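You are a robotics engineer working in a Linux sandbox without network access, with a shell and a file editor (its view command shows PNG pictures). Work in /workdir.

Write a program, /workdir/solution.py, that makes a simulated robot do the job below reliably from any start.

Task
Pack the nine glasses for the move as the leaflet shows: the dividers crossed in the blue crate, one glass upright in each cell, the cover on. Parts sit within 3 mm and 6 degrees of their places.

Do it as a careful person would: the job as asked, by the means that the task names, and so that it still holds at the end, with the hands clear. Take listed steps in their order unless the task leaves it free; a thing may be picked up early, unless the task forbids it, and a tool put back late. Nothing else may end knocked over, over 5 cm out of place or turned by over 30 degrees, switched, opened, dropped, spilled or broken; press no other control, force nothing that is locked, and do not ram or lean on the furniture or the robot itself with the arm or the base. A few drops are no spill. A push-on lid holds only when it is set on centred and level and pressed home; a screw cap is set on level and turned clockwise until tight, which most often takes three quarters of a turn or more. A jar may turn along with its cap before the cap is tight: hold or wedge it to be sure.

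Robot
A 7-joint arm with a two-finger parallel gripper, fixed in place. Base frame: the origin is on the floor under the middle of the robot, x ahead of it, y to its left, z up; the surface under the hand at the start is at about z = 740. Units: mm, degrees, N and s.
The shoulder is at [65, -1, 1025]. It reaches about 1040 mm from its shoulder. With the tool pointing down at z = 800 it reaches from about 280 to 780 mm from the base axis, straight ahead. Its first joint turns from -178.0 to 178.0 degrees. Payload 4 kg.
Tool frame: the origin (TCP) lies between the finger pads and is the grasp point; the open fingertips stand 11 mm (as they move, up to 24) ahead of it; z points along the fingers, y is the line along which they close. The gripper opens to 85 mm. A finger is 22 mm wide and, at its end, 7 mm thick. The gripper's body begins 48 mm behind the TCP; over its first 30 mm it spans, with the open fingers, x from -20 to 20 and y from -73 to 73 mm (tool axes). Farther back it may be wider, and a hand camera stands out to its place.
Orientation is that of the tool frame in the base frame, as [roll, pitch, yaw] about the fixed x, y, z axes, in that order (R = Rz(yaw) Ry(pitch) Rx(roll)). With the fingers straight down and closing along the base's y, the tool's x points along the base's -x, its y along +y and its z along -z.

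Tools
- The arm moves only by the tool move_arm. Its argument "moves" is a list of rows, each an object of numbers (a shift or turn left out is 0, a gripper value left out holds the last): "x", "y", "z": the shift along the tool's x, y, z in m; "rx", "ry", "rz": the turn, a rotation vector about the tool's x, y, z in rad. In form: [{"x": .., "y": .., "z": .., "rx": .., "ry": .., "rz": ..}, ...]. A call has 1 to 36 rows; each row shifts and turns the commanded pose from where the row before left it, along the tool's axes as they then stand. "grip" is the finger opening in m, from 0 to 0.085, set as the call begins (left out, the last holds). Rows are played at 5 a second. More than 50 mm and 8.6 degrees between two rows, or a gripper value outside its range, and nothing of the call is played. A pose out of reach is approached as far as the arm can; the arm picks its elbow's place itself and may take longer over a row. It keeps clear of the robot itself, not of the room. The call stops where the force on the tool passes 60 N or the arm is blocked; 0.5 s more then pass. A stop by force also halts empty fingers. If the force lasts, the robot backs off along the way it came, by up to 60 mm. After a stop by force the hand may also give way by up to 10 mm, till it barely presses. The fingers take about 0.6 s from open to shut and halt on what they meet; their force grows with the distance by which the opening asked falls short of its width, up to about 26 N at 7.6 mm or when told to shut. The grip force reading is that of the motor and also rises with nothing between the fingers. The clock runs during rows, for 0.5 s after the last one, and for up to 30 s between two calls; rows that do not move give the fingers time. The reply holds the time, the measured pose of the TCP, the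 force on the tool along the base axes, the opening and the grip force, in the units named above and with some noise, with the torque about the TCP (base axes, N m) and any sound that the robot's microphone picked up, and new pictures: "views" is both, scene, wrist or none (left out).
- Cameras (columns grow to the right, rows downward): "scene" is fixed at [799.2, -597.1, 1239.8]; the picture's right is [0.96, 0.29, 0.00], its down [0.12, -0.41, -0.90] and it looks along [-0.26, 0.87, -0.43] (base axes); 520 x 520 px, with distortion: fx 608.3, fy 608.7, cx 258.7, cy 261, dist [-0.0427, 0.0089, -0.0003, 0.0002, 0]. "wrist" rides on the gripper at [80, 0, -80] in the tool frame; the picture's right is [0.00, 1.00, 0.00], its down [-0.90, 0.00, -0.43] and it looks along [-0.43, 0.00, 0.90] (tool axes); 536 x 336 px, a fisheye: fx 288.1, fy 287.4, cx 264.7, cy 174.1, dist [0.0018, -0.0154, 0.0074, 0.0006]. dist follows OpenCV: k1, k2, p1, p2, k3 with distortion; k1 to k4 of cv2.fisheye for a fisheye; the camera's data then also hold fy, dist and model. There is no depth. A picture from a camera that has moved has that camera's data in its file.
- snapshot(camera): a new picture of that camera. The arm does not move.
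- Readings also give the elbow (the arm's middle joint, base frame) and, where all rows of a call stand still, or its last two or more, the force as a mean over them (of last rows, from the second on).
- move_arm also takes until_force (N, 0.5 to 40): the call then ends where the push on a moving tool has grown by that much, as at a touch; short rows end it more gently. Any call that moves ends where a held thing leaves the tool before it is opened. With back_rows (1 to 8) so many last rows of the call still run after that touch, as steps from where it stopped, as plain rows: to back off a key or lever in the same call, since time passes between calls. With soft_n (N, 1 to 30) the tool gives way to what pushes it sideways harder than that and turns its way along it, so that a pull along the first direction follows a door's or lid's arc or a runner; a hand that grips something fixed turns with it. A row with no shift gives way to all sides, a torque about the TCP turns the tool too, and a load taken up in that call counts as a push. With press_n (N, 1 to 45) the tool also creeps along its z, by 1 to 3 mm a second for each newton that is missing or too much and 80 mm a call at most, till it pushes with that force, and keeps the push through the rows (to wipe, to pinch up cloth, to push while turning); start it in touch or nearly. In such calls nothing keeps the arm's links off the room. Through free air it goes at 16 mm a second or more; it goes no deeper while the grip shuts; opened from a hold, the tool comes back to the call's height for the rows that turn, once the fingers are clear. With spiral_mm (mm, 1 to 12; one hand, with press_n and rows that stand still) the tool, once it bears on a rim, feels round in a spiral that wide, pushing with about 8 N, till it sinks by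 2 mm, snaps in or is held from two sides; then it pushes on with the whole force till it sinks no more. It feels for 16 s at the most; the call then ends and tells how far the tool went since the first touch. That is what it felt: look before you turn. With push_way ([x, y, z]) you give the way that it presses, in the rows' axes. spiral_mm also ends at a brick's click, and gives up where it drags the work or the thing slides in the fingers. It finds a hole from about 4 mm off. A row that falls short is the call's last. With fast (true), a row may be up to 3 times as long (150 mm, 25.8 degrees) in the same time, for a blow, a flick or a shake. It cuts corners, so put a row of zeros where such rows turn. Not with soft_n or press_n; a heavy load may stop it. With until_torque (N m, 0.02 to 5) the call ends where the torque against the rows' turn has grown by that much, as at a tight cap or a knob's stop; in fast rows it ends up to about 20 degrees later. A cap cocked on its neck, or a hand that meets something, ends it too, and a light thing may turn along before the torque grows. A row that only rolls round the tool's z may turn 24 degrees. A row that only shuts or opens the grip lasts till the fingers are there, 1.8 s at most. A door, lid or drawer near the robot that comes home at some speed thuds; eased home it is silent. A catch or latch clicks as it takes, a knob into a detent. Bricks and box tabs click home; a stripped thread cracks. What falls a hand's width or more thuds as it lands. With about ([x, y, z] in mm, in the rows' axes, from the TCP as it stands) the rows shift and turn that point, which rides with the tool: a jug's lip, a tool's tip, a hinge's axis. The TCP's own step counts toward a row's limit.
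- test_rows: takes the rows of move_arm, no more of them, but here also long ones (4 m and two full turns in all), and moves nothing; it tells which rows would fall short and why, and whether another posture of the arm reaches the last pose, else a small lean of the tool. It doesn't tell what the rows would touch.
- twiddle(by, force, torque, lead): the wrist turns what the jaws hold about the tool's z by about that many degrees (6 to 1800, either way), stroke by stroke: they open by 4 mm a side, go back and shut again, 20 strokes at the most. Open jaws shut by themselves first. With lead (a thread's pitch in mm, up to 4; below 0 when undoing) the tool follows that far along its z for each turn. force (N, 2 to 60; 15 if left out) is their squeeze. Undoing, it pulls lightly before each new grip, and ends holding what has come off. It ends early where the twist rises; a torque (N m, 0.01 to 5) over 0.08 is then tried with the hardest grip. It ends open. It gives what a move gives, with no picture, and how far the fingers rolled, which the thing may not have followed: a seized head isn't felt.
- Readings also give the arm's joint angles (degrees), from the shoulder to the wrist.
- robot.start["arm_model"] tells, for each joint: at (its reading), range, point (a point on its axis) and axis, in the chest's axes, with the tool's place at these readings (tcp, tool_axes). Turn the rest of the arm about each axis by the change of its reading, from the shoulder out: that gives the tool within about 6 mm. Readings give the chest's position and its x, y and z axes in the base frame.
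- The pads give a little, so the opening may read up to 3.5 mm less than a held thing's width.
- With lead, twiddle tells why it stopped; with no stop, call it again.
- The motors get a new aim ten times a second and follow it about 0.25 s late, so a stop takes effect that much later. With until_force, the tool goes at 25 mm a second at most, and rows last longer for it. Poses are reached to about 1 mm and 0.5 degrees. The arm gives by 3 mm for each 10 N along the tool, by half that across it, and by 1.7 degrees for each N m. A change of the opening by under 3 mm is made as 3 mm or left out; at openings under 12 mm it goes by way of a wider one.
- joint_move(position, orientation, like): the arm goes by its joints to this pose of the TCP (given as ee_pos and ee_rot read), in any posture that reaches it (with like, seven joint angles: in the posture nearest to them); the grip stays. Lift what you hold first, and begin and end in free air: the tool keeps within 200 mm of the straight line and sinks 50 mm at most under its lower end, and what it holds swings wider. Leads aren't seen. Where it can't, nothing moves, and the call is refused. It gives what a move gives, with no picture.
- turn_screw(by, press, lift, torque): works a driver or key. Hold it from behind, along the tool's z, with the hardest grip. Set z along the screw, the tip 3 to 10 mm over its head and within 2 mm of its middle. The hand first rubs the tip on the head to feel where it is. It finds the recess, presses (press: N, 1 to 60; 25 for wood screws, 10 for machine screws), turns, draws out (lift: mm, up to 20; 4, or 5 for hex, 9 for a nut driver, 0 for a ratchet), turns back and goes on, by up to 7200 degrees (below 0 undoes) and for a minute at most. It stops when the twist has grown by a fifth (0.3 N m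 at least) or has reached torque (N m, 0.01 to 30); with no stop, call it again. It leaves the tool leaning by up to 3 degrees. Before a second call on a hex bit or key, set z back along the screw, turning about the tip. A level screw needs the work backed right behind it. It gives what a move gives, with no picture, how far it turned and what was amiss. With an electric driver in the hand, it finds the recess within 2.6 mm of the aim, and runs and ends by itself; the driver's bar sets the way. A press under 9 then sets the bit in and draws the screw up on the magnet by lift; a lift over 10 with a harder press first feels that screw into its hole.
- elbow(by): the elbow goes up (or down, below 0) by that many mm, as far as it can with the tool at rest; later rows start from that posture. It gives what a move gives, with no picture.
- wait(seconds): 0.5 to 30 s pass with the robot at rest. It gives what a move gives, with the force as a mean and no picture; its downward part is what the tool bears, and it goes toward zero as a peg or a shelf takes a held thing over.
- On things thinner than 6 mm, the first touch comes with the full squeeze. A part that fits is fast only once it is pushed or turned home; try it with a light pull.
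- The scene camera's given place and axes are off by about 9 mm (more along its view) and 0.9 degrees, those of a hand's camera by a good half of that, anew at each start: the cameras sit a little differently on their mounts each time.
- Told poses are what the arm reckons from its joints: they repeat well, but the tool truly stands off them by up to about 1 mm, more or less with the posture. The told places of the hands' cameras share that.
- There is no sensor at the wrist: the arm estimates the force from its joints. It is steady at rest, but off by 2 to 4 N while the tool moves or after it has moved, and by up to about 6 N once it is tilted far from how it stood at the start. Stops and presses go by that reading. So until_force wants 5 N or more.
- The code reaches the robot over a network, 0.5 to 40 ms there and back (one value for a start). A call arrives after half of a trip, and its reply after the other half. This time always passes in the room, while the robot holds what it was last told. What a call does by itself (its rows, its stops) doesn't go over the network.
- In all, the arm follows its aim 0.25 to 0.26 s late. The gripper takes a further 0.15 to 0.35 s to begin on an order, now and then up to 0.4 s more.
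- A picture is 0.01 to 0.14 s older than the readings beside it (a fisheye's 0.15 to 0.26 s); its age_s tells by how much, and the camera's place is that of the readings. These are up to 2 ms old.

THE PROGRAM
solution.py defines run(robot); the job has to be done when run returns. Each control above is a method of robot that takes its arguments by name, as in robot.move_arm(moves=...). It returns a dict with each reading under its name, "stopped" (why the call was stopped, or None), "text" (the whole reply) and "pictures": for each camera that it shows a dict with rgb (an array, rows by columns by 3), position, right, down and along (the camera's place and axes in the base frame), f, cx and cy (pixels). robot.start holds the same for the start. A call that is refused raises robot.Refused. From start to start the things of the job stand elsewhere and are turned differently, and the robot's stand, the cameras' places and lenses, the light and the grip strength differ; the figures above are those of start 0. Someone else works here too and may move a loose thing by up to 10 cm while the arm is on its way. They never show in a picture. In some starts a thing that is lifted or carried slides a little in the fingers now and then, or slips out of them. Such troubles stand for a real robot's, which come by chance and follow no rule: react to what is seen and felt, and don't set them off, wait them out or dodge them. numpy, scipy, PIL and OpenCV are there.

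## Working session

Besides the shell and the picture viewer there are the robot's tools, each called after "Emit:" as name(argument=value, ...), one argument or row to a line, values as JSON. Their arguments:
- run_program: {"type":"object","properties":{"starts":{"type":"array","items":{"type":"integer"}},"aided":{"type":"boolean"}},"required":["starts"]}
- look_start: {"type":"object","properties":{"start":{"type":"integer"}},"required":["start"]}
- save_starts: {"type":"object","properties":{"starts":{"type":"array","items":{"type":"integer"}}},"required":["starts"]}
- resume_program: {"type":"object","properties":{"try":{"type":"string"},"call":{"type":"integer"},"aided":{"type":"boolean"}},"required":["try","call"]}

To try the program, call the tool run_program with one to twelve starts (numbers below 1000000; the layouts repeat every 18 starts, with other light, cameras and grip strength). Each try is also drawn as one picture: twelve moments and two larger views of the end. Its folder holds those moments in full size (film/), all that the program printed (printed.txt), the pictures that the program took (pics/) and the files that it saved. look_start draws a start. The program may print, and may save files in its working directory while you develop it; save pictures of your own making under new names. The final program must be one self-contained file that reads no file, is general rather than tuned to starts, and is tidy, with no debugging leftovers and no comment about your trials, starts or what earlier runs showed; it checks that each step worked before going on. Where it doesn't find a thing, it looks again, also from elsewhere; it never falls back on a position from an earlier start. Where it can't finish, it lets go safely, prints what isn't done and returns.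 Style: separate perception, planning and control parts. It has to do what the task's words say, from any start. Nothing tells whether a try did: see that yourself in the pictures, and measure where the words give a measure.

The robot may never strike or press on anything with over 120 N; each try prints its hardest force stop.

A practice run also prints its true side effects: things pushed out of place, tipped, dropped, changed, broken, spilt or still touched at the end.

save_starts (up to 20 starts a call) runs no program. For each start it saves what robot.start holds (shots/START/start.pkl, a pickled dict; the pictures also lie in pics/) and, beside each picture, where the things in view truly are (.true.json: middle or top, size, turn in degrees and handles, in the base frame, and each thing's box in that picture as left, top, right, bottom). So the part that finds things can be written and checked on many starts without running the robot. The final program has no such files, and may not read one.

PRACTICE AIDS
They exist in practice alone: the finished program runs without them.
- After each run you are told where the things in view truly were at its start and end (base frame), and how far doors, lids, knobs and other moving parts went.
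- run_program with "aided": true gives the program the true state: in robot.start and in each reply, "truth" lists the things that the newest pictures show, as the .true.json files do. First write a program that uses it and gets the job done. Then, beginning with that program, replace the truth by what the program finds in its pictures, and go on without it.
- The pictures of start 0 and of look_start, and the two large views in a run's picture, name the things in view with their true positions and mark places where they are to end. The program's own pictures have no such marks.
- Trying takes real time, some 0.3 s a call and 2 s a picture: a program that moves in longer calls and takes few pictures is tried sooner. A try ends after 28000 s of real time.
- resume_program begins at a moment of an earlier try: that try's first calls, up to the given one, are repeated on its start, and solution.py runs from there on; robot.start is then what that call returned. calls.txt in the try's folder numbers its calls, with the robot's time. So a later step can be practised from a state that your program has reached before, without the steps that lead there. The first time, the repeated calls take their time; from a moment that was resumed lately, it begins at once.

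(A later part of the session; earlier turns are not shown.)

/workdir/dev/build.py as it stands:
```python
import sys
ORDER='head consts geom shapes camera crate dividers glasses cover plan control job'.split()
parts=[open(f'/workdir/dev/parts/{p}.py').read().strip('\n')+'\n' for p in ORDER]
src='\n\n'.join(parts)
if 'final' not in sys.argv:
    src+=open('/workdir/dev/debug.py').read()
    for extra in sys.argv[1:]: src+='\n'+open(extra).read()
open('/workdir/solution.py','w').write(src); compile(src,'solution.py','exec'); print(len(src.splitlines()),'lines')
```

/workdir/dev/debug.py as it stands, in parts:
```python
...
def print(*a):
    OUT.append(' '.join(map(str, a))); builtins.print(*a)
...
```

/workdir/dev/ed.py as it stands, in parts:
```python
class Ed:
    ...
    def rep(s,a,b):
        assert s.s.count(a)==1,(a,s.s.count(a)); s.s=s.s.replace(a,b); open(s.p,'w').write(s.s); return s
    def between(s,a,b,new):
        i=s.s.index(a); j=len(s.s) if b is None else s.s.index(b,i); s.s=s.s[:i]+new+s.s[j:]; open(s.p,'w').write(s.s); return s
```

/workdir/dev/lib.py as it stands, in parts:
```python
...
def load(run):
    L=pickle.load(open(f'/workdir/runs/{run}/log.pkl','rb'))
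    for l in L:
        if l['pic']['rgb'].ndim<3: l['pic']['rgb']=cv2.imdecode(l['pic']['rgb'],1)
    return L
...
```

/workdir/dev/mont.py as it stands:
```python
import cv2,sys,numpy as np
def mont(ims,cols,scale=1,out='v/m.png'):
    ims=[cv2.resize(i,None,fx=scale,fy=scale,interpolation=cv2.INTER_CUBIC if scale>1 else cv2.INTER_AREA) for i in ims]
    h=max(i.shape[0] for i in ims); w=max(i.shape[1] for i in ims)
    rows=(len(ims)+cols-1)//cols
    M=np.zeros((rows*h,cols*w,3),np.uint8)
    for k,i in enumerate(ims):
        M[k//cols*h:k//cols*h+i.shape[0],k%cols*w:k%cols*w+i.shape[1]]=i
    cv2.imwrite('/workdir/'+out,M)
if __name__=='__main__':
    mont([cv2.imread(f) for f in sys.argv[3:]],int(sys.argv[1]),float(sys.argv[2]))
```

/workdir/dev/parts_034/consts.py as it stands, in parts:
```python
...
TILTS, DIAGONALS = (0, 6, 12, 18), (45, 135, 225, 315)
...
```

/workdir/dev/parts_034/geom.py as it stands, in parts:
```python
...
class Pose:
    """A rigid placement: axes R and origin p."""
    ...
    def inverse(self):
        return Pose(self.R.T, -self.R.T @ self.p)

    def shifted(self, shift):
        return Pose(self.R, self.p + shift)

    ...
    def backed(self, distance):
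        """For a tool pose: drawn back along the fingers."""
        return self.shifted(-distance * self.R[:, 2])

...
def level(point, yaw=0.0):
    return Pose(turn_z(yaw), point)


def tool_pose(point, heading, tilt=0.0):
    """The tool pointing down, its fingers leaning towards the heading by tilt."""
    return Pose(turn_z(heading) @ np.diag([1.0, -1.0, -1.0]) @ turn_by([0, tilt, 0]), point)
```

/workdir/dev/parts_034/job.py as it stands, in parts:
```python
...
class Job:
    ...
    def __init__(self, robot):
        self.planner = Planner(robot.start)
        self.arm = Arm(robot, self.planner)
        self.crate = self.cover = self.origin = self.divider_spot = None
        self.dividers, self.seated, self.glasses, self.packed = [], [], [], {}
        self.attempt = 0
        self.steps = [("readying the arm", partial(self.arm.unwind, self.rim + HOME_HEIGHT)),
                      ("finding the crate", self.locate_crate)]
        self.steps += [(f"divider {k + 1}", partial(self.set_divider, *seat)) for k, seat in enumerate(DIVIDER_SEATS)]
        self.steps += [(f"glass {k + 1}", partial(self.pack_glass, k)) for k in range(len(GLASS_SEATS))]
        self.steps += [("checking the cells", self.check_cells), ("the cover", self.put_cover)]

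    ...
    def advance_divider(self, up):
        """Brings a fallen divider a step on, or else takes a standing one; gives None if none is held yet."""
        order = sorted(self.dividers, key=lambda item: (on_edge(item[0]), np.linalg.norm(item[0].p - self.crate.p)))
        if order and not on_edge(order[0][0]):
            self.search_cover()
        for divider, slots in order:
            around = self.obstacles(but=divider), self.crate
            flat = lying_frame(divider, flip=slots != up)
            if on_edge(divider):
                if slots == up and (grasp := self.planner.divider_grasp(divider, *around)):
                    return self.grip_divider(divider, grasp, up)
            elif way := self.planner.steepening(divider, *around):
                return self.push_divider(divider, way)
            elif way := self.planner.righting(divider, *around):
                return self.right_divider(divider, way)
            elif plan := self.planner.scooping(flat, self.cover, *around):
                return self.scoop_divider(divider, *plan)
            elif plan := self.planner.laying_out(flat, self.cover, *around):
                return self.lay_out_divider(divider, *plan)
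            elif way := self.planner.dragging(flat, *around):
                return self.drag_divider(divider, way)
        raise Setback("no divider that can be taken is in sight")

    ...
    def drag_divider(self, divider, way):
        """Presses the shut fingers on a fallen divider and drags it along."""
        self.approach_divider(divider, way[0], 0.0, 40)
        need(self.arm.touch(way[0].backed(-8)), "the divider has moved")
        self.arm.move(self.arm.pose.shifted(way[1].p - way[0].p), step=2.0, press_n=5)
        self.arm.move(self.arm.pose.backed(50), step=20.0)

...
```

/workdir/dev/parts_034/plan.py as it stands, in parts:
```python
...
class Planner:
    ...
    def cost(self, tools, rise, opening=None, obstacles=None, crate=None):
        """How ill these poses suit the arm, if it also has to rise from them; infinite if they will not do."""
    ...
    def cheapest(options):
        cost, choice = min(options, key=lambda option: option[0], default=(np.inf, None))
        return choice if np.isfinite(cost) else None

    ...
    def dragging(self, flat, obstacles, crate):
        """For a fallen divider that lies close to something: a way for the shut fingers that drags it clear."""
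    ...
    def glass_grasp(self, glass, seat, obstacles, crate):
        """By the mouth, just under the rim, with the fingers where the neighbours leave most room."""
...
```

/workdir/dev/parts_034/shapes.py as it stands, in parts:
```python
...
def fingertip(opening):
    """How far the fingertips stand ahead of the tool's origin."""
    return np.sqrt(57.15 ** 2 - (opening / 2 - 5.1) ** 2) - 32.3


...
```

View /workdir/runs/035_start92/film.png

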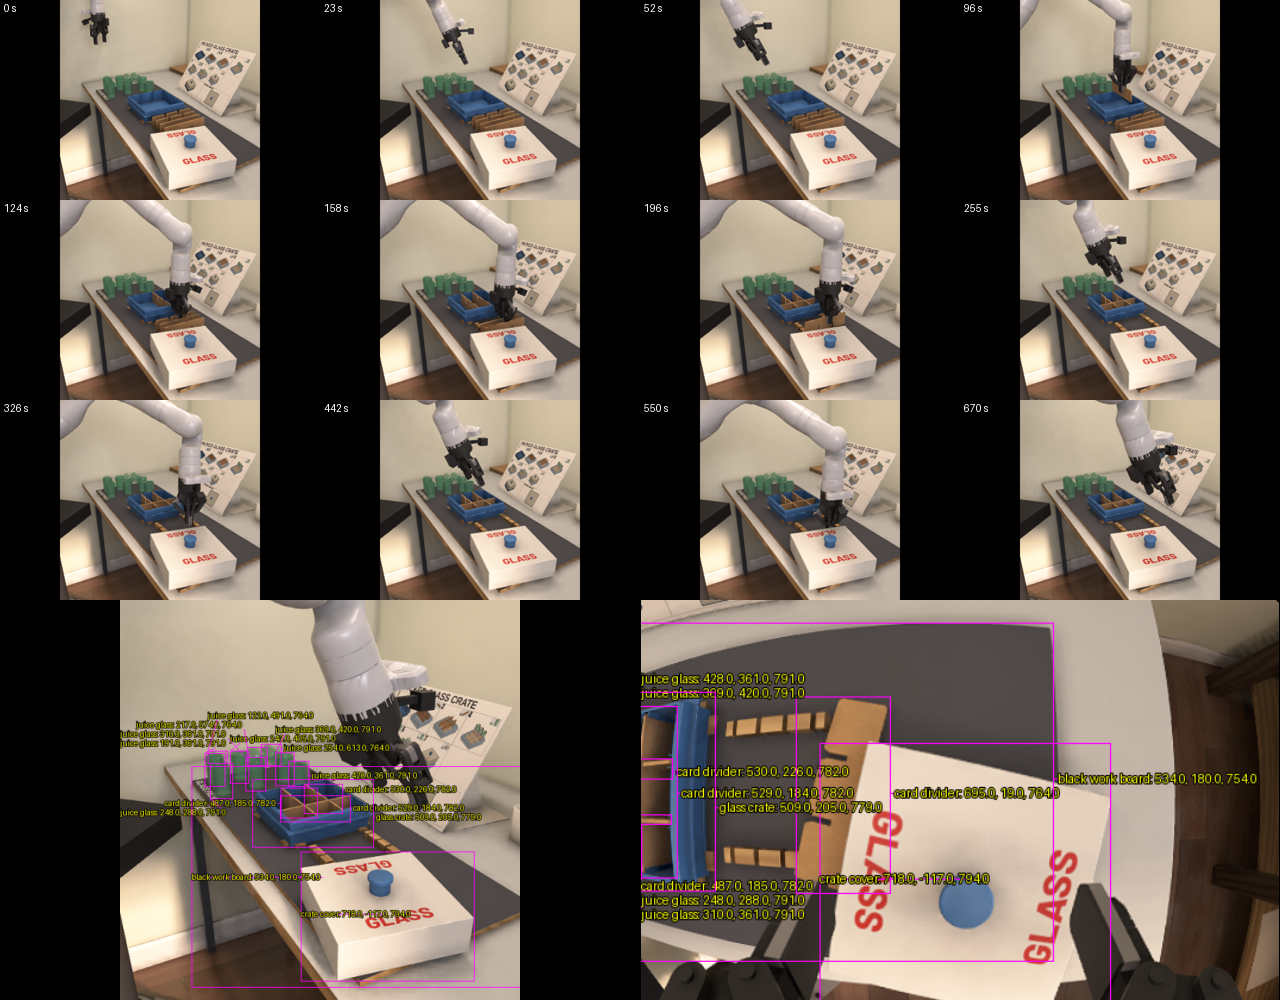

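```bash
cd /workdir/dev; cat parts/plan.py; cat debug.py; tail -120 ../runs/035_start92/calls.txt | cut -c1-150 | head -70
```

```text
# --------------------------------------------------------------------------------------
# Planning: the places of the parts, and grasps that the arm can reach with room to spare
# --------------------------------------------------------------------------------------

# The places in the crate's frame. Each divider's place tells whether its slots point up; the cells go row by row.
DIVIDER_SEATS = [(level([0, 0, DIVIDER_HEIGHT / 2 - FLOOR_DEPTH], yaw) @ level([0, side * CELL_PITCH / 2, 0]), yaw == 0)
                 for yaw in (0, -90) for side in (1, -1)]
GLASS_SEATS = [level([i * GLASS_PITCH, j * GLASS_PITCH, GLASS_HEIGHT / 2 - FLOOR_DEPTH])
               for j in (1, 0, -1) for i in (-1, 0, 1)]
COVER_PLACE = level([0, 0, COVER_SEAT])
COVER_ASIDE = level([*STAGE_MIDDLE, COVER_HEIGHT - RIM_HEIGHT])


def lying_frame(divider, flip):
    """For a fallen divider: z out of its upper face, y towards its top edge or, flipped, towards the other."""
    y, z = divider.R[:, 2] * (-1 if flip else 1), divider.R[:, 1] * np.copysign(1, divider.R[2, 1])
    return Pose(np.column_stack([np.cross(y, z), y, z]), divider.p)


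def lift(solid, pose, crate):
    """How far a part has to rise to clear everything."""
    return max(crate.p[2] + CLEAR_HEIGHT - solid.heights(pose)[0], 30)


def grasp_moved(grasp, glass, seen):
    """A grasp that was planned for a glass, taken along to where that glass is now seen."""
    return glass_pose(seen.p, seen.R[:, 2], glass.R[:, 0]) @ glass.inverse() @ grasp


def clearance(tool, opening, obstacles, crate):
    """The least room between the hand and the obstacle points or the ends of the bench."""
    boxes = hand_boxes(opening)
    local = tool.inverse()(obstacles)
    gaps = np.maximum(np.maximum(boxes[:, None, 0] - local, local - boxes[:, None, 1]), 0)
    corners = np.array([boxes[:, pick, [0, 1, 2]] for pick in np.ndindex(2, 2, 2)]).reshape(-1, 3)
    corners = (crate.inverse() @ tool)(corners)[:, :2]
    return min(np.linalg.norm(gaps, axis=-1).min(), (corners - BENCH_LOW).min(), (BENCH_HIGH - corners).min())


class Planner:
    """Chooses among tool poses by the arm's reach, the turn of its wrist and the room round the hand."""

    def __init__(self, start):
        model = start["arm_model"]
        joints = np.array(model["point"])
        self.shoulder = np.array(start["chest position"]) + [*joints[0, :2], joints[1, 2]]
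        self.hand_length = np.linalg.norm(model["tcp"] - joints[5])
        self.upper_arm, self.forearm = np.linalg.norm(joints[[3, 5]] - joints[[1, 3]], axis=1)

    def bearing(self, point):
        """Direction of a point as seen from the arm's first joint."""
        return angle_of(point - self.shoulder)

    def ahead(self, bearing, distance, height):
        """The point at this height that lies in this direction and at this distance from the arm's first joint."""
        return level(self.shoulder + distance * direction(bearing)).at_height(height).p

    def wrist_turn(self, tool):
        """How far the hand is turned from pointing its camera away from the robot."""
        return wrap(tool.heading - self.bearing(tool.p))

    def stretch(self, tool):
        return np.linalg.norm(tool.backed(self.hand_length).p - self.shoulder) / (self.upper_arm + self.forearm)

    def wrist_angles(self, tool):
        """The angles of the last three joints, from the hand back, with the elbow held up."""
        reach = tool.backed(self.hand_length).p - self.shoulder
        length = np.linalg.norm(reach)
        cosine = (length ** 2 + self.forearm ** 2 - self.upper_arm ** 2) / (2 * length * self.forearm)
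        drop = np.arccos(np.clip(cosine, -1, 1))
        forearm = tool_pose(reach, angle_of(reach), np.degrees(np.arccos(-reach[2] / length) - drop))
        return np.abs(Rotation.from_matrix(tool.R.T @ forearm.R).as_euler("ZYZ", degrees=True))

    def reachable(self, tool):
        roll, bend, twist = self.wrist_angles(tool)
        wrist_free = abs(self.wrist_turn(tool)) < 152 and roll < 170 and bend > 15 and twist < 115
        return wrist_free and 0.37 < self.stretch(tool) < 0.95

    def outwards(self, point, angle, period):
        """Of the headings that differ from an angle by whole periods, the one that points most away from the robot."""
        return self.bearing(point) + wrap(angle - self.bearing(point), period)

    def viewpoint(self, target, distance, heading, tilt, seat):
        """The tool pose from which the hand's camera looks at a point, drawn in as far as the reach asks."""
        tool = tool_pose(np.zeros(3), heading, tilt)
        tool = tool.shifted(target - (tool @ seat)([0, 0, distance]))
        for _ in range(30):
            if self.stretch(tool) > 0.93:
                tool = tool.shifted(-10 * direction(self.bearing(tool.p)))
            elif self.stretch(tool) < 0.42:
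                tool = tool.shifted(10 * direction(self.bearing(tool.p)))
        return tool

    def cost(self, tools, rise, opening=None, obstacles=None, crate=None):
        """How ill these poses suit the arm, if it also has to rise from them; infinite if they will not do."""
        if not all(self.reachable(tool) and self.reachable(tool.raised(rise)) for tool in tools):
            return np.inf
        room = 20 if obstacles is None else min(clearance(tool, opening, obstacles, crate) for tool in tools)
        if room < 2:
            return np.inf
        return 25 * max(12 - room, 0) + max(self.wrist_angles(tool) @ [0.5, 0, 0.3] for tool in tools)

    @staticmethod
    def cheapest(options):
        cost, choice = min(options, key=lambda option: option[0], default=(np.inf, None))
        return choice if np.isfinite(cost) else None

    def turned_seat(self, crate, seat, held, turns, hover):
        """Of the turns of a part that fill its place equally well, the one that suits the wrist."""
        seats = [seat @ level(np.zeros(3), turn) for turn in turns]
        return self.cheapest((self.cost([crate @ seat @ held.inverse()], hover), seat) for seat in seats)

    def divider_grasp(self, divider, obstacles, crate, opening=DIVIDER_OPENING, depths=(8, -4, -12)):
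        """By the top edge between the slots, as far towards one end as fits, so that the camera sees that end."""
        options = []
        for heading, tilt, depth in product((0, 180), TILTS, depths):
            point = (12 - tilt / 3) * direction(heading) + (DIVIDER_HEIGHT / 2 - depth) * UP
            grasp = divider @ tool_pose(point, heading, tilt)
            cost = self.cost([grasp], DIVIDER_RISE, opening, obstacles, crate)
            options.append((cost + 8 * tilt - 25 * depth, grasp))
        return self.cheapest(options)

    def righting(self, divider, obstacles, crate):
        """For a divider that leans on another: a way over that one's top on which the fingers tip it upright."""
        upright = level(divider([0, 0, -DIVIDER_HEIGHT / 2]), divider.yaw).raised(DIVIDER_HEIGHT / 2)
        grasp = self.divider_grasp(upright, obstacles, crate, depths=(-14,))
        near = np.linalg.norm((obstacles - divider([0, 0, DIVIDER_HEIGHT / 2]))[:, :2], axis=1) < 35
        tops = obstacles[near, 2].max(initial=crate.p[2] - RIM_HEIGHT + DIVIDER_HEIGHT)
        if grasp is None or divider.R[2, 2] < 0.6 or divider([0, 0, DIVIDER_HEIGHT / 2])[2] < tops + 3.5:
            return None
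        tips = grasp([(x, 0, fingertip(DIVIDER_OPENING)) for x in (-11, 11)])
        lowest = tops + 1.5 + grasp.p[2] - tips[:, 2].min()
        swings = [DIVIDER_HEIGHT * (unit(UP + s * (divider.R[:, 2] - UP)) - UP) for s in np.linspace(1, 0, 5)]
        return [grasp.shifted(swing).at_height(max(grasp.p[2] + swing[2], lowest)) for swing in swings]

    def steepening(self, divider, obstacles, crate):
        """For a divider that leans low on another: a way for the shut fingers that pushes its foot nearer."""
        foot, run = divider([0, 0, -DIVIDER_HEIGHT / 2]), DIVIDER_HEIGHT * divider.R[:, 2] * [1, 1, 0]
        if not 0.5 < divider.R[2, 2] < 0.9 or foot[2] < crate.p[2] - RIM_HEIGHT + 9:
            return None
        options = []
        for turn, tilt in product((90, 270), TILTS):
            beside = tool_pose(foot - 19 * unit(run) - 4 * UP, divider.yaw + turn, tilt).backed(fingertip(0))
            way = [beside, beside.shifted(run - 5 * unit(run))]
            options.append((self.cost(way, 50, 0, obstacles, crate) + 8 * tilt, way))
        return self.cheapest(options)

    def scooping(self, flat, cover, obstacles, crate):
        """For a divider that overhangs the cover: a grasp with a finger under it, and both poses once it stands."""
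        spot = cover.inverse()(flat([0, DIVIDER_HEIGHT / 2 - OVERHANG + 5, 0]))
        if spot[2] < -5 or np.abs(spot[:2]).max() < COVER_HALF:
            return None
        upright = level(flat([0, -DIVIDER_HEIGHT / 2, 0]), flat.yaw).at_height(cover.p[2] + DIVIDER_HEIGHT / 2)
        options = []
        for slope in (30, 40):
            edge = flat @ Pose(turn_by([slope - 90, 0, 0]), [0, DIVIDER_HEIGHT / 2, -DIVIDER_THICKNESS / 2])
            taken = edge @ level([0, 2.5 - SCOOP_OPENING / 2, -DIVIDER_HEIGHT / 2])
            if grasp := self.divider_grasp(taken, obstacles, crate, SCOOP_OPENING, depths=(-4.5,)):
                goal = upright @ taken.inverse() @ grasp
                cost = self.cost([grasp, grasp.backed(60), goal.raised(20)], 20, SCOOP_OPENING, obstacles, crate)
                options.append((cost + 5 * slope, (grasp, goal, upright)))
        return self.cheapest(options)

    def laying_out(self, flat, cover, obstacles, crate):
        """For a fallen divider: a grasp across its long edges, and the pose that lays it on an edge of the cover."""
        spot = [0, COVER_HALF + OVERHANG - DIVIDER_HEIGHT / 2, DIVIDER_THICKNESS / 2]
        places = [cover @ level(np.zeros(3), side) @ level(np.add(spot, [shift, 0, 0]))
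                  for side, shift in product((0, 90, 180, 270), (0, -35, 35))]
        places = [place for place in places if self.scooping(place, cover, obstacles, crate)]
        rise, options = lift(DIVIDER, flat.nudged([0, 0, 0, 90, 0, 0]), crate), []
        for place, heading, tilt in product(places, (0, 180), range(0, 45, 6)):
            tip = [0, 0, 11 * np.sin(np.radians(tilt)) - DIVIDER_THICKNESS / 2 - 0.5 - tilt / 12]
            grip = tool_pose(tip, heading, tilt).backed(fingertip(DIVIDER_HEIGHT))
            cost = max(self.cost([flat @ grip], rise, FLAT_OPENING, obstacles, crate),
                       self.cost([place @ grip], 45, FLAT_OPENING, obstacles, crate))
            options.append((cost + 8 * tilt + np.linalg.norm(place.p - cover.p), (flat @ grip, place @ grip)))
        return self.cheapest(options) if flat.R[2, 2] > 0.85 else None

    def dragging(self, flat, obstacles, crate):
        """For a fallen divider that lies close to something: a way for the shut fingers that drags it clear."""
        beside = level(flat.p, flat.yaw).inverse()(obstacles)
        beside = beside[np.abs(beside[:, 0]) < 40, 1]
        shift = max(range(-25, 26, 5), key=lambda y: np.abs(beside - y).min(initial=50) - abs(y) / 10)
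        options = []
        for turn, tilt in product((0, 90, 180, 270), TILTS):
            press = tool_pose(flat.p, flat.yaw + turn, tilt).backed(fingertip(0))
            way = [press, press.shifted(shift * direction(flat.yaw + 90))]
            options.append((self.cost(way, 50, 0, obstacles, crate) + 8 * tilt, way))
        return self.cheapest(options) if shift else None

    def glass_grasp(self, glass, seat, obstacles, crate):
        """By the mouth, just under the rim, with the fingers where the neighbours leave most room."""
        frame, rise = glass_pose(glass.p, glass.R[:, 2], crate.R[:, 0]), lift(GLASS, glass, crate)
        options = []
        for tilt in TILTS:
            grip = tool_pose([0, 0, GLASS_HEIGHT / 2 - 12 + tilt / 9], 0, tilt).backed(10)
            if self.turned_seat(crate, seat, grip.inverse(), DIAGONALS, GLASS_HOVER + 10) is not None:
                for turn in np.arange(0, 360, 7.5):
                    grasp = frame @ level(np.zeros(3), turn) @ grip
                    cost = self.cost([grasp], rise, GLASS_OPENING, obstacles, crate)
                    options.append((cost + 5 * tilt + 3 * np.linalg.norm(grasp.lean), grasp))
        return self.cheapest(options)

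    def standing_up(self, glass, obstacles, crate):
        """For a glass that lies on the stage: a slanted grasp, and its upright pose after a quarter turn."""
        on_stage = np.all(np.abs(crate.inverse()(glass.p)[:2] - STAGE_MIDDLE) < STAGE_HALF)
        if not on_stage or not lies(glass) or perched(glass, crate.p[2] - RIM_HEIGHT):
            return None
        heading = angle_of(-glass.R[:, 2])
        grasp = tool_pose(glass([4, 0, 8]), heading, 48)
        upright = level(glass.p, heading).at_height(crate.p[2] - RIM_HEIGHT + GLASS_HEIGHT / 2)
        tools = [grasp, upright @ glass.inverse() @ grasp]
        tools += [tool.backed(60) for tool in tools]
        return (grasp, upright) if np.isfinite(self.cost(tools, 20, GLASS_OPENING, obstacles, crate)) else None

    def stage_places(self, obstacles, crate):
        """Free places to lay a glass down, with how ill each suits: best is one where it can then be stood up."""
        height = crate.p[2] - RIM_HEIGHT + (GLASS_RADIUS + GLASS_FOOT) / 2
        places = []
        for shift, turn in product(product((0, 60, -60, 90, -160), (0, -50, 50, -100, 100)), (0, 20, -20, 90, -90)):
            place = lying_pose(crate([*(STAGE_MIDDLE + shift), 0]), crate.yaw + turn).at_height(height)
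            beside = np.abs(place.inverse()(obstacles)[:, 1:]) - (GLASS_RADIUS, GLASS_HEIGHT / 2)
            room = np.linalg.norm(np.maximum(beside, 0), axis=1).min()
            if room > 10:
                ready = self.standing_up(place, obstacles, crate) is not None
                places.append((place, np.abs(shift).sum() / 10 + abs(turn) + 5 * max(35 - room, 0) + 400 * (not ready)))
        return sorted(places, key=lambda item: item[1])

    def bringing_over(self, glass, obstacles, crate):
        """For a glass that is not upright: a grasp across it or by its ends, its opening, and the move that lays it."""
        across = [(shift, turn, tilt, GLASS_OPENING - 4)
                  for shift, turn, tilt in product((0, -20, 20), (0, 180), TILTS + (30, 42))]
        across += [(-20, 180, -42, GLASS_OPENING - 4)] * int(glass.R[2, 2] < -0.4)
        by_ends = [(0, turn, tilt, END_OPENING) for turn, tilt in product((90, 270), TILTS)]
        sides = [direction(angle) for angle in range(0, 360, 30)] if abs(glass.R[2, 2]) > 0.95 else [UP]
        places, rise, options = self.stage_places(obstacles, crate)[:30], lift(GLASS, glass, crate), []
        for side, (shift, turn, tilt, opening) in product(sides, across + by_ends):
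            frame = glass_pose(glass.p, glass.R[:, 2], side)
            grasp = frame @ lying_pose(np.zeros(3), 0).inverse() @ tool_pose([shift, 0, 0], turn, tilt).backed(10)
            lean = np.linalg.norm(grasp.lean)
            if lean < 52 and np.isfinite(taking := self.cost([grasp], rise, opening, obstacles, crate)):
                awkward = 5 * abs(tilt) + 3 * lean + 5 * abs(shift) + 150 * (opening == END_OPENING)
                for place, extra in places:
                    goal = place @ frame.inverse() @ grasp
                    laying = self.cost([goal], 70, opening, obstacles, crate)
                    options.append((max(taking, laying) + awkward + extra, (grasp, opening, goal, place)))
        return self.cheapest(options)

    def cover_grasp(self, cover, crate):
        """By the knob, with the fingers leaning outwards as far as the reach asks."""
        heading, rise = self.bearing(cover.p) - cover.yaw, lift(COVER, cover, crate)
        for tilt in range(0, 50, 5):
            grasp = cover @ tool_pose([0, 0, KNOB_HEIGHT + min(tilt / 10, 2)], heading, tilt)
            if self.stretch(grasp.raised(rise)) < 0.93:
                return grasp
        return None


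# ---- development wrapper (never part of the final program) ----
import pickle, sys, traceback, builtins
np.set_printoptions(precision=1, suppress=True, linewidth=200)
OUT, LOG, STATE = [], [], {}
def print(*a):
    OUT.append(' '.join(map(str, a))); builtins.print(*a)
def note(*a):
    OUT.append('    ' + ' '.join(map(str, a)))
def stack():
    f, names = sys._getframe(2), []
    while f:
        if isinstance(f.f_locals.get('self'), Job) and f.f_code.co_name[0] != '<': names.append(f.f_code.co_name)
        f = f.f_back
    return '/'.join(names[::-1][1:])
class Spy:
    def __init__(self, robot): self.r, self.start, self.Refused, self.seen = robot, robot.start, robot.Refused, {}
    def __getattr__(self, name):
        def call(**k):
            rep = getattr(self.r, name)(**k); arm = STATE['job'].arm; STATE['n'] = STATE.get('n', 0) + 1
            STATE['truth'] = rep.get('truth', [])
            if name == 'snapshot':
                pic = dict(rep['pictures'][k['camera']]); job = STATE['job']
                pic['rgb'] = cv2.imencode('.png', pic['rgb'])[1]
                LOG.append(dict(tag=stack(), pic=pic, truth=rep.get('truth'), R=arm.pose.R, p=arm.pose.p, opening=arm.opening, seat=(arm.seat.R, arm.seat.p), mount=arm.mount,
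                                crate=None if job.crate is None else (job.crate.R, job.crate.p), call=STATE['n']))
                q = STATE.get('q', [0] * 7); m = job.planner.wrist_angles(arm.pose); LOG[-1]['q'] = q
                note(f"#{len(LOG) - 1} call {STATE['n']} {stack()}", f'JOINTS {q} model {m[::-1]}' if np.abs(np.abs(q[4:]) - m[::-1]).max() > 25 or abs(q[6]) > 155 or q[5] < 12 else '')
            else:
                if name == 'joint_move': note('UNWIND', STATE.get('q'), '->', rep['joint angles'], rep['ee_pos'])
                if rep['stopped'] or 'until_force' in k or rep.get('sound') or 'sound' in rep['text']:
                    note(f"call {STATE['n']} t={rep['time_s']} {stack()} p={rep['ee_pos']} F={rep['wrist_force']} op={rep['opening']} stop={str(rep['stopped'])[:60]} {rep.get('sound', '')}")
                elif 'short' in rep['text'] or 'reach' in rep['text']: note(f"call {STATE['n']} {stack()} SHORT", rep['text'].replace('\n', ' ')[200:700])
                STATE['q'] = rep['joint angles']; STATE.setdefault('elbows', []).append(rep['elbow']); STATE['t0'] = STATE.get('t', 0)
                if rep['time_s'] - STATE['t0'] > 1.5 + 0.25 * len(k.get('moves', [])) + (9 if 'until_force' in k else 0): note(f"call {STATE['n']} SLOW {rep['time_s'] - STATE['t0']:.1f} rows {len(k.get('moves', []))}")
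                STATE['j7'] = max(STATE.get('j7', 0), abs(rep['joint angles'][6])) if STATE['n'] > 3 else 0; STATE['t'] = rep['time_s']
            return rep
        return call
_fitted = fitted
def fitted(fit, least, trouble):
    near = min(STATE['truth'], key=lambda t: np.linalg.norm(t['centre'] - fit.pose.p), default=None)
    e = STATE['job'].crate.inverse() @ fit.pose
    note(f"  fit {fit.match:.2f} [{trouble[:22]}] in crate {e.p} up {np.degrees(e.R[2, :2])}", '' if near is None else f"- truth {fit.pose.p - near['centre']} tilt {near['tilt']}")
    return _fitted(fit, least, trouble)
_top = fit_divider_top
def fit_divider_top(views, guess):
    f = _top(views, guess); e = guess.inverse() @ f.pose; note(f'  top {f.match:.2f} {e.p} {e.angle:.1f}'); return f
_run = run
def run(robot):
    init = Job.__init__
    def spy_init(self, r): STATE['job'] = self; init(self, r)
    Job.__init__ = spy_init
    nb = Job.note_bench
    def spy_bench(self, views):
        nb(self, views); c = self.crate.inverse()
        note('crate', self.crate.p, round(self.crate.yaw, 2), 'mount', self.arm.mount, 'cover', None if self.cover is None else c(self.cover.p), 'dividers', [(int(c(d.p)[0]), u) for d, u in self.dividers])
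        note('glasses', len(self.glasses), [(*c(g.p)[:2].round().astype(int).tolist(), 'up' if mouth_up(g) else int(angle_of(g.R[:, 2]))) for g in self.glasses])
    Job.note_bench = spy_bench
    try: _run(Spy(robot))
    except Exception: print(traceback.format_exc())
    finally:
        E = STATE['job'].crate.inverse()(STATE['elbows']); print('elbow', E.min(0).round(), 'time', STATE.get('t'), 'j7', STATE.get('j7'), 'pics', len(LOG))
        pickle.dump(LOG, open('log.pkl', 'wb')); open('out.txt', 'w').write('\n'.join(OUT))
_off = Job.cover_offset
def spy_offset(self):
    o = _off(self); T = {t['name']: np.array(t['centre']) for t in STATE['truth']}
    tr = turn_z(-self.crate.yaw) @ (T['crate cover'] - T['glass crate']) if 'crate cover' in T and 'glass crate' in T else None
    note('  COVER', None if o is None else (o.p, round(o.angle, 1)), 'truth', tr); return o
Job.cover_offset = spy_offset
_cell = Job.note_cell
def spy_cell(self, views, cell, *a):
    s = _cell(self, views, cell, *a); T = [np.array(t['centre']) for t in STATE['truth'] if t['name'] == 'glass crate']
    G = [np.array(t['centre']) for t in STATE['truth'] if 'juice' in t['name']]
    if T and G:
        w = level(T[0], self.crate.yaw)(GLASS_SEATS[cell].p); e = (min(G, key=lambda g: np.linalg.norm((g - w)[:2])) - w)[:2]
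        note(f'  CELL {cell} views {len(views) * (not a)} seen {-s[:2]} {np.linalg.norm(s):.1f} true {e} {np.linalg.norm(e):.1f}')
    return s
Job.note_cell = spy_cell
203 394.0 s move_arm
204 394.0 s snapshot
205 396.2 s move_arm
206 396.2 s snapshot
207 404.7 s move_arm
208 404.8 s snapshot
209 407.6 s move_arm
210 410.7 s move_arm
211 412.4 s move_arm
212 413.3 s move_arm
213 418.2 s move_arm
214 418.2 s snapshot
215 420.2 s move_arm
216 420.2 s snapshot
217 422.4 s move_arm
218 422.4 s snapshot
219 435.4 s move_arm
220 435.4 s snapshot
221 437.4 s move_arm
222 437.4 s snapshot
223 439.4 s move_arm
224 439.4 s snapshot
225 441.7 s move_arm
226 441.7 s snapshot
227 443.7 s move_arm
228 443.7 s snapshot
229 445.7 s move_arm
230 445.7 s snapshot
231 455.4 s move_arm
232 455.5 s snapshot
233 457.4 s move_arm
234 457.4 s snapshot
235 466.9 s move_arm
236 466.9 s snapshot
237 469.8 s move_arm
238 472.9 s move_arm
239 474.6 s move_arm
240 476.0 s move_arm
241 480.9 s move_arm
242 480.9 s snapshot
243 482.9 s move_arm
244 482.9 s snapshot
245 484.9 s move_arm
246 484.9 s snapshot
247 494.5 s move_arm
248 494.5 s snapshot
249 496.5 s move_arm
250 496.5 s snapshot
251 507.0 s move_arm
252 507.0 s snapshot
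253 509.9 s move_arm
254 513.2 s move_arm
255 514.9 s move_arm
256 515.8 s move_arm
257 520.8 s move_arm
258 520.8 s snapshot
259 522.7 s move_arm
260 522.8 s snapshot
261 524.7 s move_arm
262 524.7 s snapshot
263 534.5 s move_arm
264 534.6 s snapshot
265 536.5 s move_arm
266 536.5 s snapshot
267 547.4 s move_arm
268 547.4 s snapshot
269 550.1 s move_arm
270 553.2 s move_arm
271 555.0 s move_arm
272 555.9 s move_arm
```

```bash
cd /workdir/dev; grep -n "drag\|push_div\|DROP\|found" ../runs/035_start92/out.txt | cut -c1-230 | head -40; ls ../runs/035_start92/pics | tail -5; cat lib.py
```

```text
54:DROP 4 1
63:  found [([262.0, 0.0, -22.0], 57, False)] truth []
68:    #38 call 142 set_divider/fetch_divider/advance_divider/push_divider/approach_divider/go 
69:    call 145 t=244.6 set_divider/fetch_divider/advance_divider/push_divider/surround p=[670.9, 51.4, 788.9] F=[1.3, -0.1, 0.0] op=0.0 stop=None 
70:    call 146 t=246.9 set_divider/fetch_divider/advance_divider/push_divider p=[693.1, 21.9, 790.1] F=[-1.1, 0.2, -1.6] op=0.0 stop=None 
74:  found [([266.0, -2.0, -41.0], 84, False)] truth [([265.0, -2.0, -40.0], 34.0, 90)]
79:    #44 call 160 set_divider/fetch_divider/advance_divider/drag_divider/approach_divider/go 
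80:    call 161 t=285.5 set_divider/fetch_divider/advance_divider/drag_divider p=[694.2, 18.5, 790.8] F=[-0.3, 0.7, 0.6] op=0.0 stop=stopped in row 11: the force on the tool changed by as much  
84:  found [([265.0, -2.0, -41.0], 84, True)] truth [([264.0, -2.0, -40.0], 33.0, 90)]
89:    #50 call 176 set_divider/fetch_divider/advance_divider/drag_divider/approach_divider/go 
90:    call 177 t=329.1 set_divider/fetch_divider/advance_divider/drag_divider p=[694.1, 18.2, 790.9] F=[1.4, -0.9, 0.8] op=0.0 stop=stopped in row 11: the force on the tool changed by as much  
94:  found [([264.0, -2.0, -41.0], 84, False)] truth [([263.0, -1.0, -40.0], 33.0, 90)]
99:    #56 call 192 set_divider/fetch_divider/advance_divider/drag_divider/approach_divider/go 
100:    call 193 t=372.2 set_divider/fetch_divider/advance_divider/drag_divider p=[695.1, 16.7, 789.8] F=[2.8, 0.5, 3.1] op=0.0 stop=stopped in row 11: the force on the tool changed by as much  
104:  found [([264.0, -2.0, -41.0], 84, False)] truth [([263.0, -1.0, -40.0], 33.0, 90)]
109:    #62 call 208 set_divider/fetch_divider/advance_divider/drag_divider/approach_divider/go 
110:    call 209 t=407.6 set_divider/fetch_divider/advance_divider/drag_divider p=[696.0, 17.2, 789.6] F=[0.2, -0.4, 1.3] op=0.0 stop=stopped in row 11: the force on the tool changed by as much  
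114:  found [([263.0, -2.0, -41.0], 84, False)] truth [([263.0, -1.0, -40.0], 33.0, 90)]
124:  found [([264.0, -2.0, -41.0], 84, True)] truth [([263.0, -1.0, -40.0], 33.0, 90)]
129:    #74 call 236 set_divider/fetch_divider/advance_divider/drag_divider/approach_divider/go 
130:    call 237 t=469.8 set_divider/fetch_divider/advance_divider/drag_divider p=[694.1, 16.8, 789.8] F=[0.7, 0.2, -1.0] op=0.0 stop=stopped in row 11: the force on the tool changed by as much  
134:  found [([264.0, -2.0, -41.0], 84, True)] truth [([263.0, -1.0, -40.0], 33.0, 90)]
139:    #80 call 252 set_divider/fetch_divider/advance_divider/drag_divider/approach_divider/go 
140:    call 253 t=509.9 set_divider/fetch_divider/advance_divider/drag_divider p=[696.1, 18.0, 789.8] F=[1.7, -0.6, 0.0] op=0.0 stop=stopped in row 11: the force on the tool changed by as much  
144:  found [([263.0, -2.0, -41.0], 84, True)] truth [([263.0, -1.0, -40.0], 33.0, 90)]
149:    #86 call 268 set_divider/fetch_divider/advance_divider/drag_divider/approach_divider/go 
150:    call 269 t=550.1 set_divider/fetch_divider/advance_divider/drag_divider p=[695.9, 18.1, 789.7] F=[2.1, -0.8, 0.9] op=0.0 stop=stopped in row 11: the force on the tool changed by as much  
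154:  found [([263.0, -2.0, -41.0], 84, True)] truth [([262.0, -1.0, -40.0], 33.0, 90)]
159:    #92 call 284 set_divider/fetch_divider/advance_divider/drag_divider/approach_divider/go 
160:    call 285 t=589.8 set_divider/fetch_divider/advance_divider/drag_divider p=[694.6, 18.2, 789.8] F=[1.2, 0.8, 1.4] op=0.0 stop=stopped in row 11: the force on the tool changed by as much  
164:  found [([263.0, -2.0, -41.0], 84, True)] truth [([262.0, -1.0, -40.0], 33.0, 90)]
169:    #98 call 300 set_divider/fetch_divider/advance_divider/drag_divider/approach_divider/go 
170:    call 301 t=632.5 set_divider/fetch_divider/advance_divider/drag_divider p=[694.6, 18.0, 789.8] F=[0.9, -0.6, 1.5] op=0.0 stop=stopped in row 11: the force on the tool changed by as much  
174:  found [([263.0, -2.0, -41.0], 84, True)] truth [([262.0, -1.0, -40.0], 33.0, 90)]
184:  found [([263.0, -1.0, -41.0], 84, False)] truth [([262.0, -0.0, -40.0], 33.0, 90)]
362_wrist.png
364_wrist.json
364_wrist.png
366_wrist.json
366_wrist.png
import sys,pickle,glob,os
sys.path.insert(0,'/workdir/dev')
from mont import mont
ORDER=[p for p in 'head consts geom shapes camera crate dividers glasses cover plan control job'.split() if os.path.exists(f'/workdir/dev/parts/{p}.py')]
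SRC='\n\n'.join(open(f'/workdir/dev/parts/{p}.py').read().strip('\n')+'\n' for p in ORDER)
SRC=SRC.replace('        counts = [(np.sum(np.exp','        self.edges = edges\n        counts = [(np.sum(np.exp')
exec(compile(SRC,'/workdir/dev/_all.py','exec')); open('/workdir/dev/_all.py','w').write(SRC)
np.set_printoptions(precision=2,suppress=True,linewidth=170)
def load(run):
    L=pickle.load(open(f'/workdir/runs/{run}/log.pkl','rb'))
    for l in L:
        if l['pic']['rgb'].ndim<3: l['pic']['rgb']=cv2.imdecode(l['pic']['rgb'],1)
    return L
def mk(l,mount=None):
    v=View(l['pic'],Pose(*l['seat']) if 'seat' in l else Pose(l['R'],l['p']).inverse()@told_pose(l['pic']),l['opening'],l.get('mount',np.zeros(6)) if mount is None else mount); v.rgb=l['pic']['rgb']; v.l=l; return v
def draw(v,items=(),fit=None,S=2,crop=None):
    im=cv2.resize(np.ascontiguousarray(v.rgb[...,::-1]),None,fx=S,fy=S,interpolation=cv2.INTER_CUBIC)
    P=lambda q:(int(round((q[0]+.5)*S-.5)),int(round((q[1]+.5)*S-.5)))
    for solid,pose in items:
        pts=pose(solid.outline(pose.inverse()(v.camera.p))[0])
        for q,h in zip(v.project(pts),v.hidden(pts)):
            if np.abs(q).max()<2000: cv2.circle(im,P(q),1 if S>1 else 0,(255,0,255) if h else (0,255,255),-1)
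    if fit is not None:
        for e in fit:
            if e.view is v:
                for q in e.pixels: cv2.circle(im,P(q),1 if S>1 else 0,(0,0,255),-1)
    if crop: im=im[crop[1]*S:crop[3]*S,crop[0]*S:crop[2]*S]
    return im
RUNS=['005_start2','006_start3','006_start8','006_start11','006_start12']
```

```bash
cd /workdir/dev; cat > t.py <<'E'
from lib import *
L=load('035_start92')
ims=[]
for i in (35,36,38,39,40,44):
    l=L[i]; print(i,l['tag']); ims.append(np.ascontiguousarray(l['pic']['rgb'][...,::-1]))
mont(ims,3,1.0)
l=L[44]; c=Pose(*l['crate']).inverse()
for t in l['truth']:
    if 'cover' in t['name'] or 'divider' in t['name']: print(t['name'],c(t['centre']),t['yaw'],t.get('tilt'),t.get('size'))
E
python t.py; sed -n 54,84p ../runs/035_start92/out.txt | cut -c1-200
```

```text
35 set_divider/spy_rec/search_divider/look_down/look/go
36 set_divider/fetch_divider/advance_divider/search_cover/look_down/look/go
38 set_divider/fetch_divider/advance_divider/push_divider/approach_divider/go
39 set_divider/fetch_divider/spy_rec/search_divider/look_down/look/go
40 set_divider/fetch_divider/spy_rec/search_divider/look_down/look/go
44 set_divider/fetch_divider/advance_divider/drag_divider/approach_divider/go
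card divider [ -0.63  29.56 -22.37] -45.0 0 [174.0, 4.0, 50.0]
card divider [ -2.17 -29.83 -22.37] -45.0 0 [174.0, 4.0, 50.0]
card divider [ 28.3   -0.91 -22.37] 45.0 180 [174.0, 4.0, 50.0]
card divider [265.18  -2.11 -40.37] 34.0 90 [174.0, 4.0, 50.0]
crate cover [374.61 -80.83 -10.37] -147.0 0 [194.0, 194.0, 84.0]
DROP 4 1
divider 4: injected drop
    #30 call 126 set_divider/check_crate/look_down/look/go 
    #31 call 128 set_divider/divider_in/look/go 
    #32 call 130 set_divider/divider_in/look/go 
      top 0.02 [0.  2.6 5.2] 1.4
    #33 call 132 set_divider/spy_rec/search_divider/look_down/look/go 
    #34 call 134 set_divider/spy_rec/search_divider/look_down/look/go 
    #35 call 136 set_divider/spy_rec/search_divider/look_down/look/go 
  found [([262.0, 0.0, -22.0], 57, False)] truth []
    call 137 SLOW 11.9 rows 5
    #36 call 138 set_divider/fetch_divider/advance_divider/search_cover/look_down/look/go 
    #37 call 140 set_divider/fetch_divider/advance_divider/search_cover/look_down/look/go 
    call 141 SLOW 7.8 rows 22
    #38 call 142 set_divider/fetch_divider/advance_divider/push_divider/approach_divider/go 
    call 145 t=244.6 set_divider/fetch_divider/advance_divider/push_divider/surround p=[670.9, 51.4, 788.9] F=[1.3, -0.1, 0.0] op=0.0 stop=None 
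    call 146 t=246.9 set_divider/fetch_divider/advance_divider/push_divider p=[693.1, 21.9, 790.1] F=[-1.1, 0.2, -1.6] op=0.0 stop=None 
    #39 call 150 set_divider/fetch_divider/spy_rec/search_divider/look_down/look/go 
    #40 call 152 set_divider/fetch_divider/spy_rec/search_divider/look_down/look/go 
    #41 call 154 set_divider/fetch_divider/spy_rec/search_divider/look_down/look/go 
  found [([266.0, -2.0, -41.0], 84, False)] truth [([265.0, -2.0, -40.0], 34.0, 90)]
    call 155 SLOW 10.3 rows 7
    #42 call 156 set_divider/fetch_divider/advance_divider/search_cover/look_down/look/go 
    #43 call 158 set_divider/fetch_divider/advance_divider/search_cover/look_down/look/go 
    call 159 SLOW 11.3 rows 24
    #44 call 160 set_divider/fetch_divider/advance_divider/drag_divider/approach_divider/go 
    call 161 t=285.5 set_divider/fetch_divider/advance_divider/drag_divider p=[694.2, 18.5, 790.8] F=[-0.3, 0.7, 0.6] op=0.0 stop=stopped in row 11: the force on the tool changed by as much  
    #45 call 166 set_divider/fetch_divider/spy_rec/search_divider/look_down/look/go 
    #46 call 168 set_divider/fetch_divider/spy_rec/search_divider/look_down/look/go 
    #47 call 170 set_divider/fetch_divider/spy_rec/search_divider/look_down/look/go 
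  found [([265.0, -2.0, -41.0], 84, True)] truth [([264.0, -2.0, -40.0], 33.0, 90)]
```

View /workdir/v/m.png

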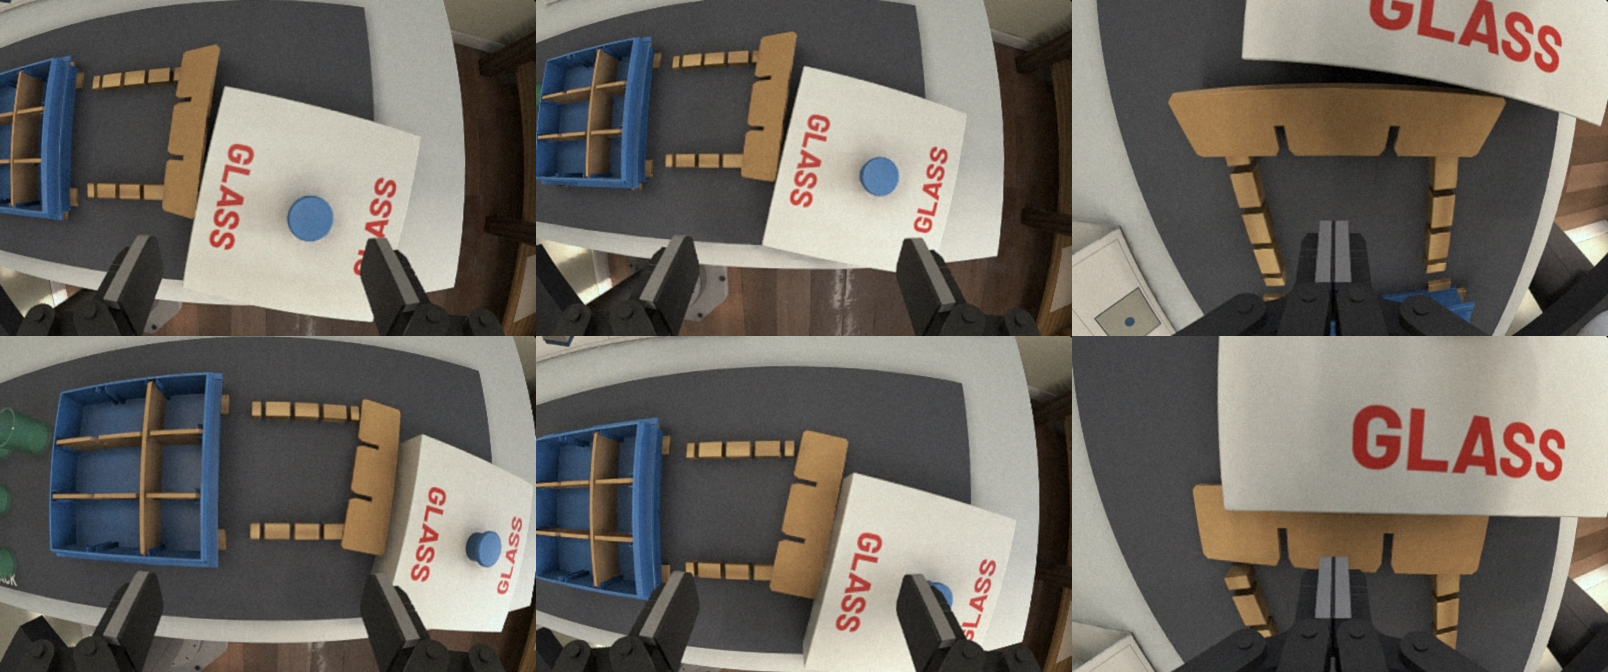

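```bash
cd /workdir/dev; cat > e1.py <<'E'
from ed import Ed
p=Ed('plan')
p.between('    def dragging(self','    def glass_grasp(','''    def dragging(self, flat, lengthwise, obstacles, crate):
        """For a fallen divider that lies close to something: a way for the shut fingers that drags it clear."""
        frame = level(flat.p, flat.yaw)
        beside = frame.inverse()(obstacles)

        def room(shift):
            along, across, _ = np.abs(beside - shift).T
            return across[along < 40].min(initial=50) - np.linalg.norm(shift) / 10

        shift = max(np.outer(range(-5, 6), (16, 0, 0) if lengthwise else (0, 5, 0)), key=room)
        options = []
        for turn, tilt in product((0, 90, 180, 270), TILTS):
            press = tool_pose(flat.p, flat.yaw + turn, tilt).backed(fingertip(0))
            way = [press, press.shifted(frame.R @ shift)]
            options.append((self.cost(way, 50, 0, obstacles, crate) + 8 * tilt, way))
        return self.cheapest(options) if shift.any() else None

''')
j=Ed('job')
j.rep('''            elif way := self.planner.dragging(flat, *around):
                return self.drag_divider(divider, way)
''','''            elif way := (self.planner.dragging(flat, self.drags % 2, *around)
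                         or self.planner.dragging(flat, not self.drags % 2, *around)):
                return self.drag_divider(divider, way)
''')
j.rep("        self.attempt = 0\n","        self.attempt = self.drags = 0\n")
j.rep('''        """Presses the shut fingers on a fallen divider and drags it along."""
''','''        """Presses the shut fingers on a fallen divider and drags it; drags go crosswise and lengthwise by turns."""
        self.drags += 1
''')
E
cat ed.py; python e1.py; python build.py inj3.py; grep -n "def dragging" -A20 parts/plan.py | head -30
```

```text
class Ed:
    def __init__(s,p): s.p='/workdir/dev/'+(p if p.endswith('.py') else f'parts/{p}.py'); s.s=open(s.p).read()
    def rep(s,a,b):
        assert s.s.count(a)==1,(a,s.s.count(a)); s.s=s.s.replace(a,b); open(s.p,'w').write(s.s); return s
    def between(s,a,b,new):
        i=s.s.index(a); j=len(s.s) if b is None else s.s.index(b,i); s.s=s.s[:i]+new+s.s[j:]; open(s.p,'w').write(s.s); return s
1876 lines
179:    def dragging(self, flat, lengthwise, obstacles, crate):
180-        """For a fallen divider that lies close to something: a way for the shut fingers that drags it clear."""
181-        frame = level(flat.p, flat.yaw)
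182-        beside = frame.inverse()(obstacles)
183-
184-        def room(shift):
185-            along, across, _ = np.abs(beside - shift).T
186-            return across[along < 40].min(initial=50) - np.linalg.norm(shift) / 10
187-
188-        shift = max(np.outer(range(-5, 6), (16, 0, 0) if lengthwise else (0, 5, 0)), key=room)
189-        options = []
190-        for turn, tilt in product((0, 90, 180, 270), TILTS):
191-            press = tool_pose(flat.p, flat.yaw + turn, tilt).backed(fingertip(0))
192-            way = [press, press.shifted(frame.R @ shift)]
193-            options.append((self.cost(way, 50, 0, obstacles, crate) + 8 * tilt, way))
194-        return self.cheapest(options) if shift.any() else None
195-
196-    def glass_grasp(self, glass, seat, obstacles, crate):
197-        """By the mouth, just under the rim, with the fingers where the neighbours leave most room."""
198-        frame, rise = glass_pose(glass.p, glass.R[:, 2], crate.R[:, 0]), lift(GLASS, glass, crate)
199-        options = []
```

Emit:
run_program(
  starts=[92],
  aided=true,
)

```text
start 92: the program ran to its end; ended at 419 s after 234 calls; force stops 0; side effects: none; picture: runs/036_start92/film.png
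truly, at the start (base frame, mm): card divider middle [610.0, 104.0, 777.0], turned 45.0 degrees; card divider middle [632.0, 82.0, 777.0], turned 45.0 degrees; card divider middle [654.0, 60.0, 777.0], turned 45.0 degrees; card divider middle [676.0, 38.0, 777.0], turned 45.0 degrees; juice glass middle [191.0, 361.0, 791.0], turned -45.0 degrees; juice glass middle [243.0, 405.0, 791.0], turned -32.0 degrees; juice glass middle [254.0, 613.0, 764.0], turned -137.0 degrees; juice glass middle [248.0, 288.0, 791.0], turned 132.0 degrees; juice glass middle [310.0, 361.0, 791.0], turned -45.0 degrees; juice glass middle [369.0, 420.0, 791.0], turned -45.0 degrees; juice glass middle [217.0, 574.0, 764.0], turned 37.0 degrees; juice glass middle [122.0, 491.0, 764.0], turned 40.0 degrees; juice glass middle [428.0, 361.0, 791.0], turned -45.0 degrees; crate cover middle [718.0, -117.0, 794.0], turned -147.0 degrees
truly, at the end (base frame, mm): card divider middle [530.0, 227.0, 782.0], turned -45.0 degrees; card divider middle [488.0, 184.0, 782.0], turned -45.0 degrees; card divider middle [531.0, 185.0, 782.0], turned 45.0 degrees; card divider middle [488.0, 226.0, 782.0], turned 45.0 degrees; juice glass middle [191.0, 361.0, 791.0], turned -45.0 degrees; juice glass middle [243.0, 405.0, 791.0], turned -32.0 degrees; juice glass middle [254.0, 613.0, 764.0], turned -137.0 degrees; juice glass middle [248.0, 288.0, 791.0], turned 132.0 degrees; juice glass middle [310.0, 361.0, 791.0], turned -45.0 degrees; juice glass middle [369.0, 420.0, 791.0], turned -45.0 degrees; juice glass middle [217.0, 574.0, 764.0], turned 37.0 degrees; juice glass middle [122.0, 491.0, 764.0], turned 40.0 degrees; juice glass middle [428.0, 361.0, 791.0], turned -45.0 degrees; crate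 cover middle [718.0, -117.0, 794.0], turned -147.0 degrees; glass crate middle [510.0, 205.0, 779.0], turned -45.0 degrees; black work board middle [534.0, 180.0, 754.0], turned -45.0 degrees
DROP 1 1
divider 1: injected drop
  found [([163.0, -0.0, -16.0], 37, True)] truth [([162.0, 0.0, -16.0], 45.0, 36)]
  found [([171.0, 0.0, -12.0], 9, True)] truth [([171.0, 0.0, -12.0], 45.0, 8)]
  found [([168.0, 0.0, -12.0], 0, True)] truth [([166.0, 0.0, -12.0], 45.0, 0)]
divider 1: the divider has moved
  found [([168.0, 1.0, -12.0], 0, True)] truth [([167.0, 1.0, -12.0], 45.0, 0)]
divider 1: the divider has moved
  found [([167.0, 1.0, -13.0], 0, True)] truth [([166.0, 0.0, -12.0], 45.0, 0)]
dividers [([-2.0, 30.0, -23.0], -45.0, 0), ([-1.0, -30.0, -23.0], -45.0, 0), ([29.0, 1.0, -23.0], 45.0, 180), ([-31.0, -1.0, -23.0], 45.0, 180)]
Not done: glass 1
elbow [-311. -515.  413.] time 419.3 j7 139.3 pics 67
```

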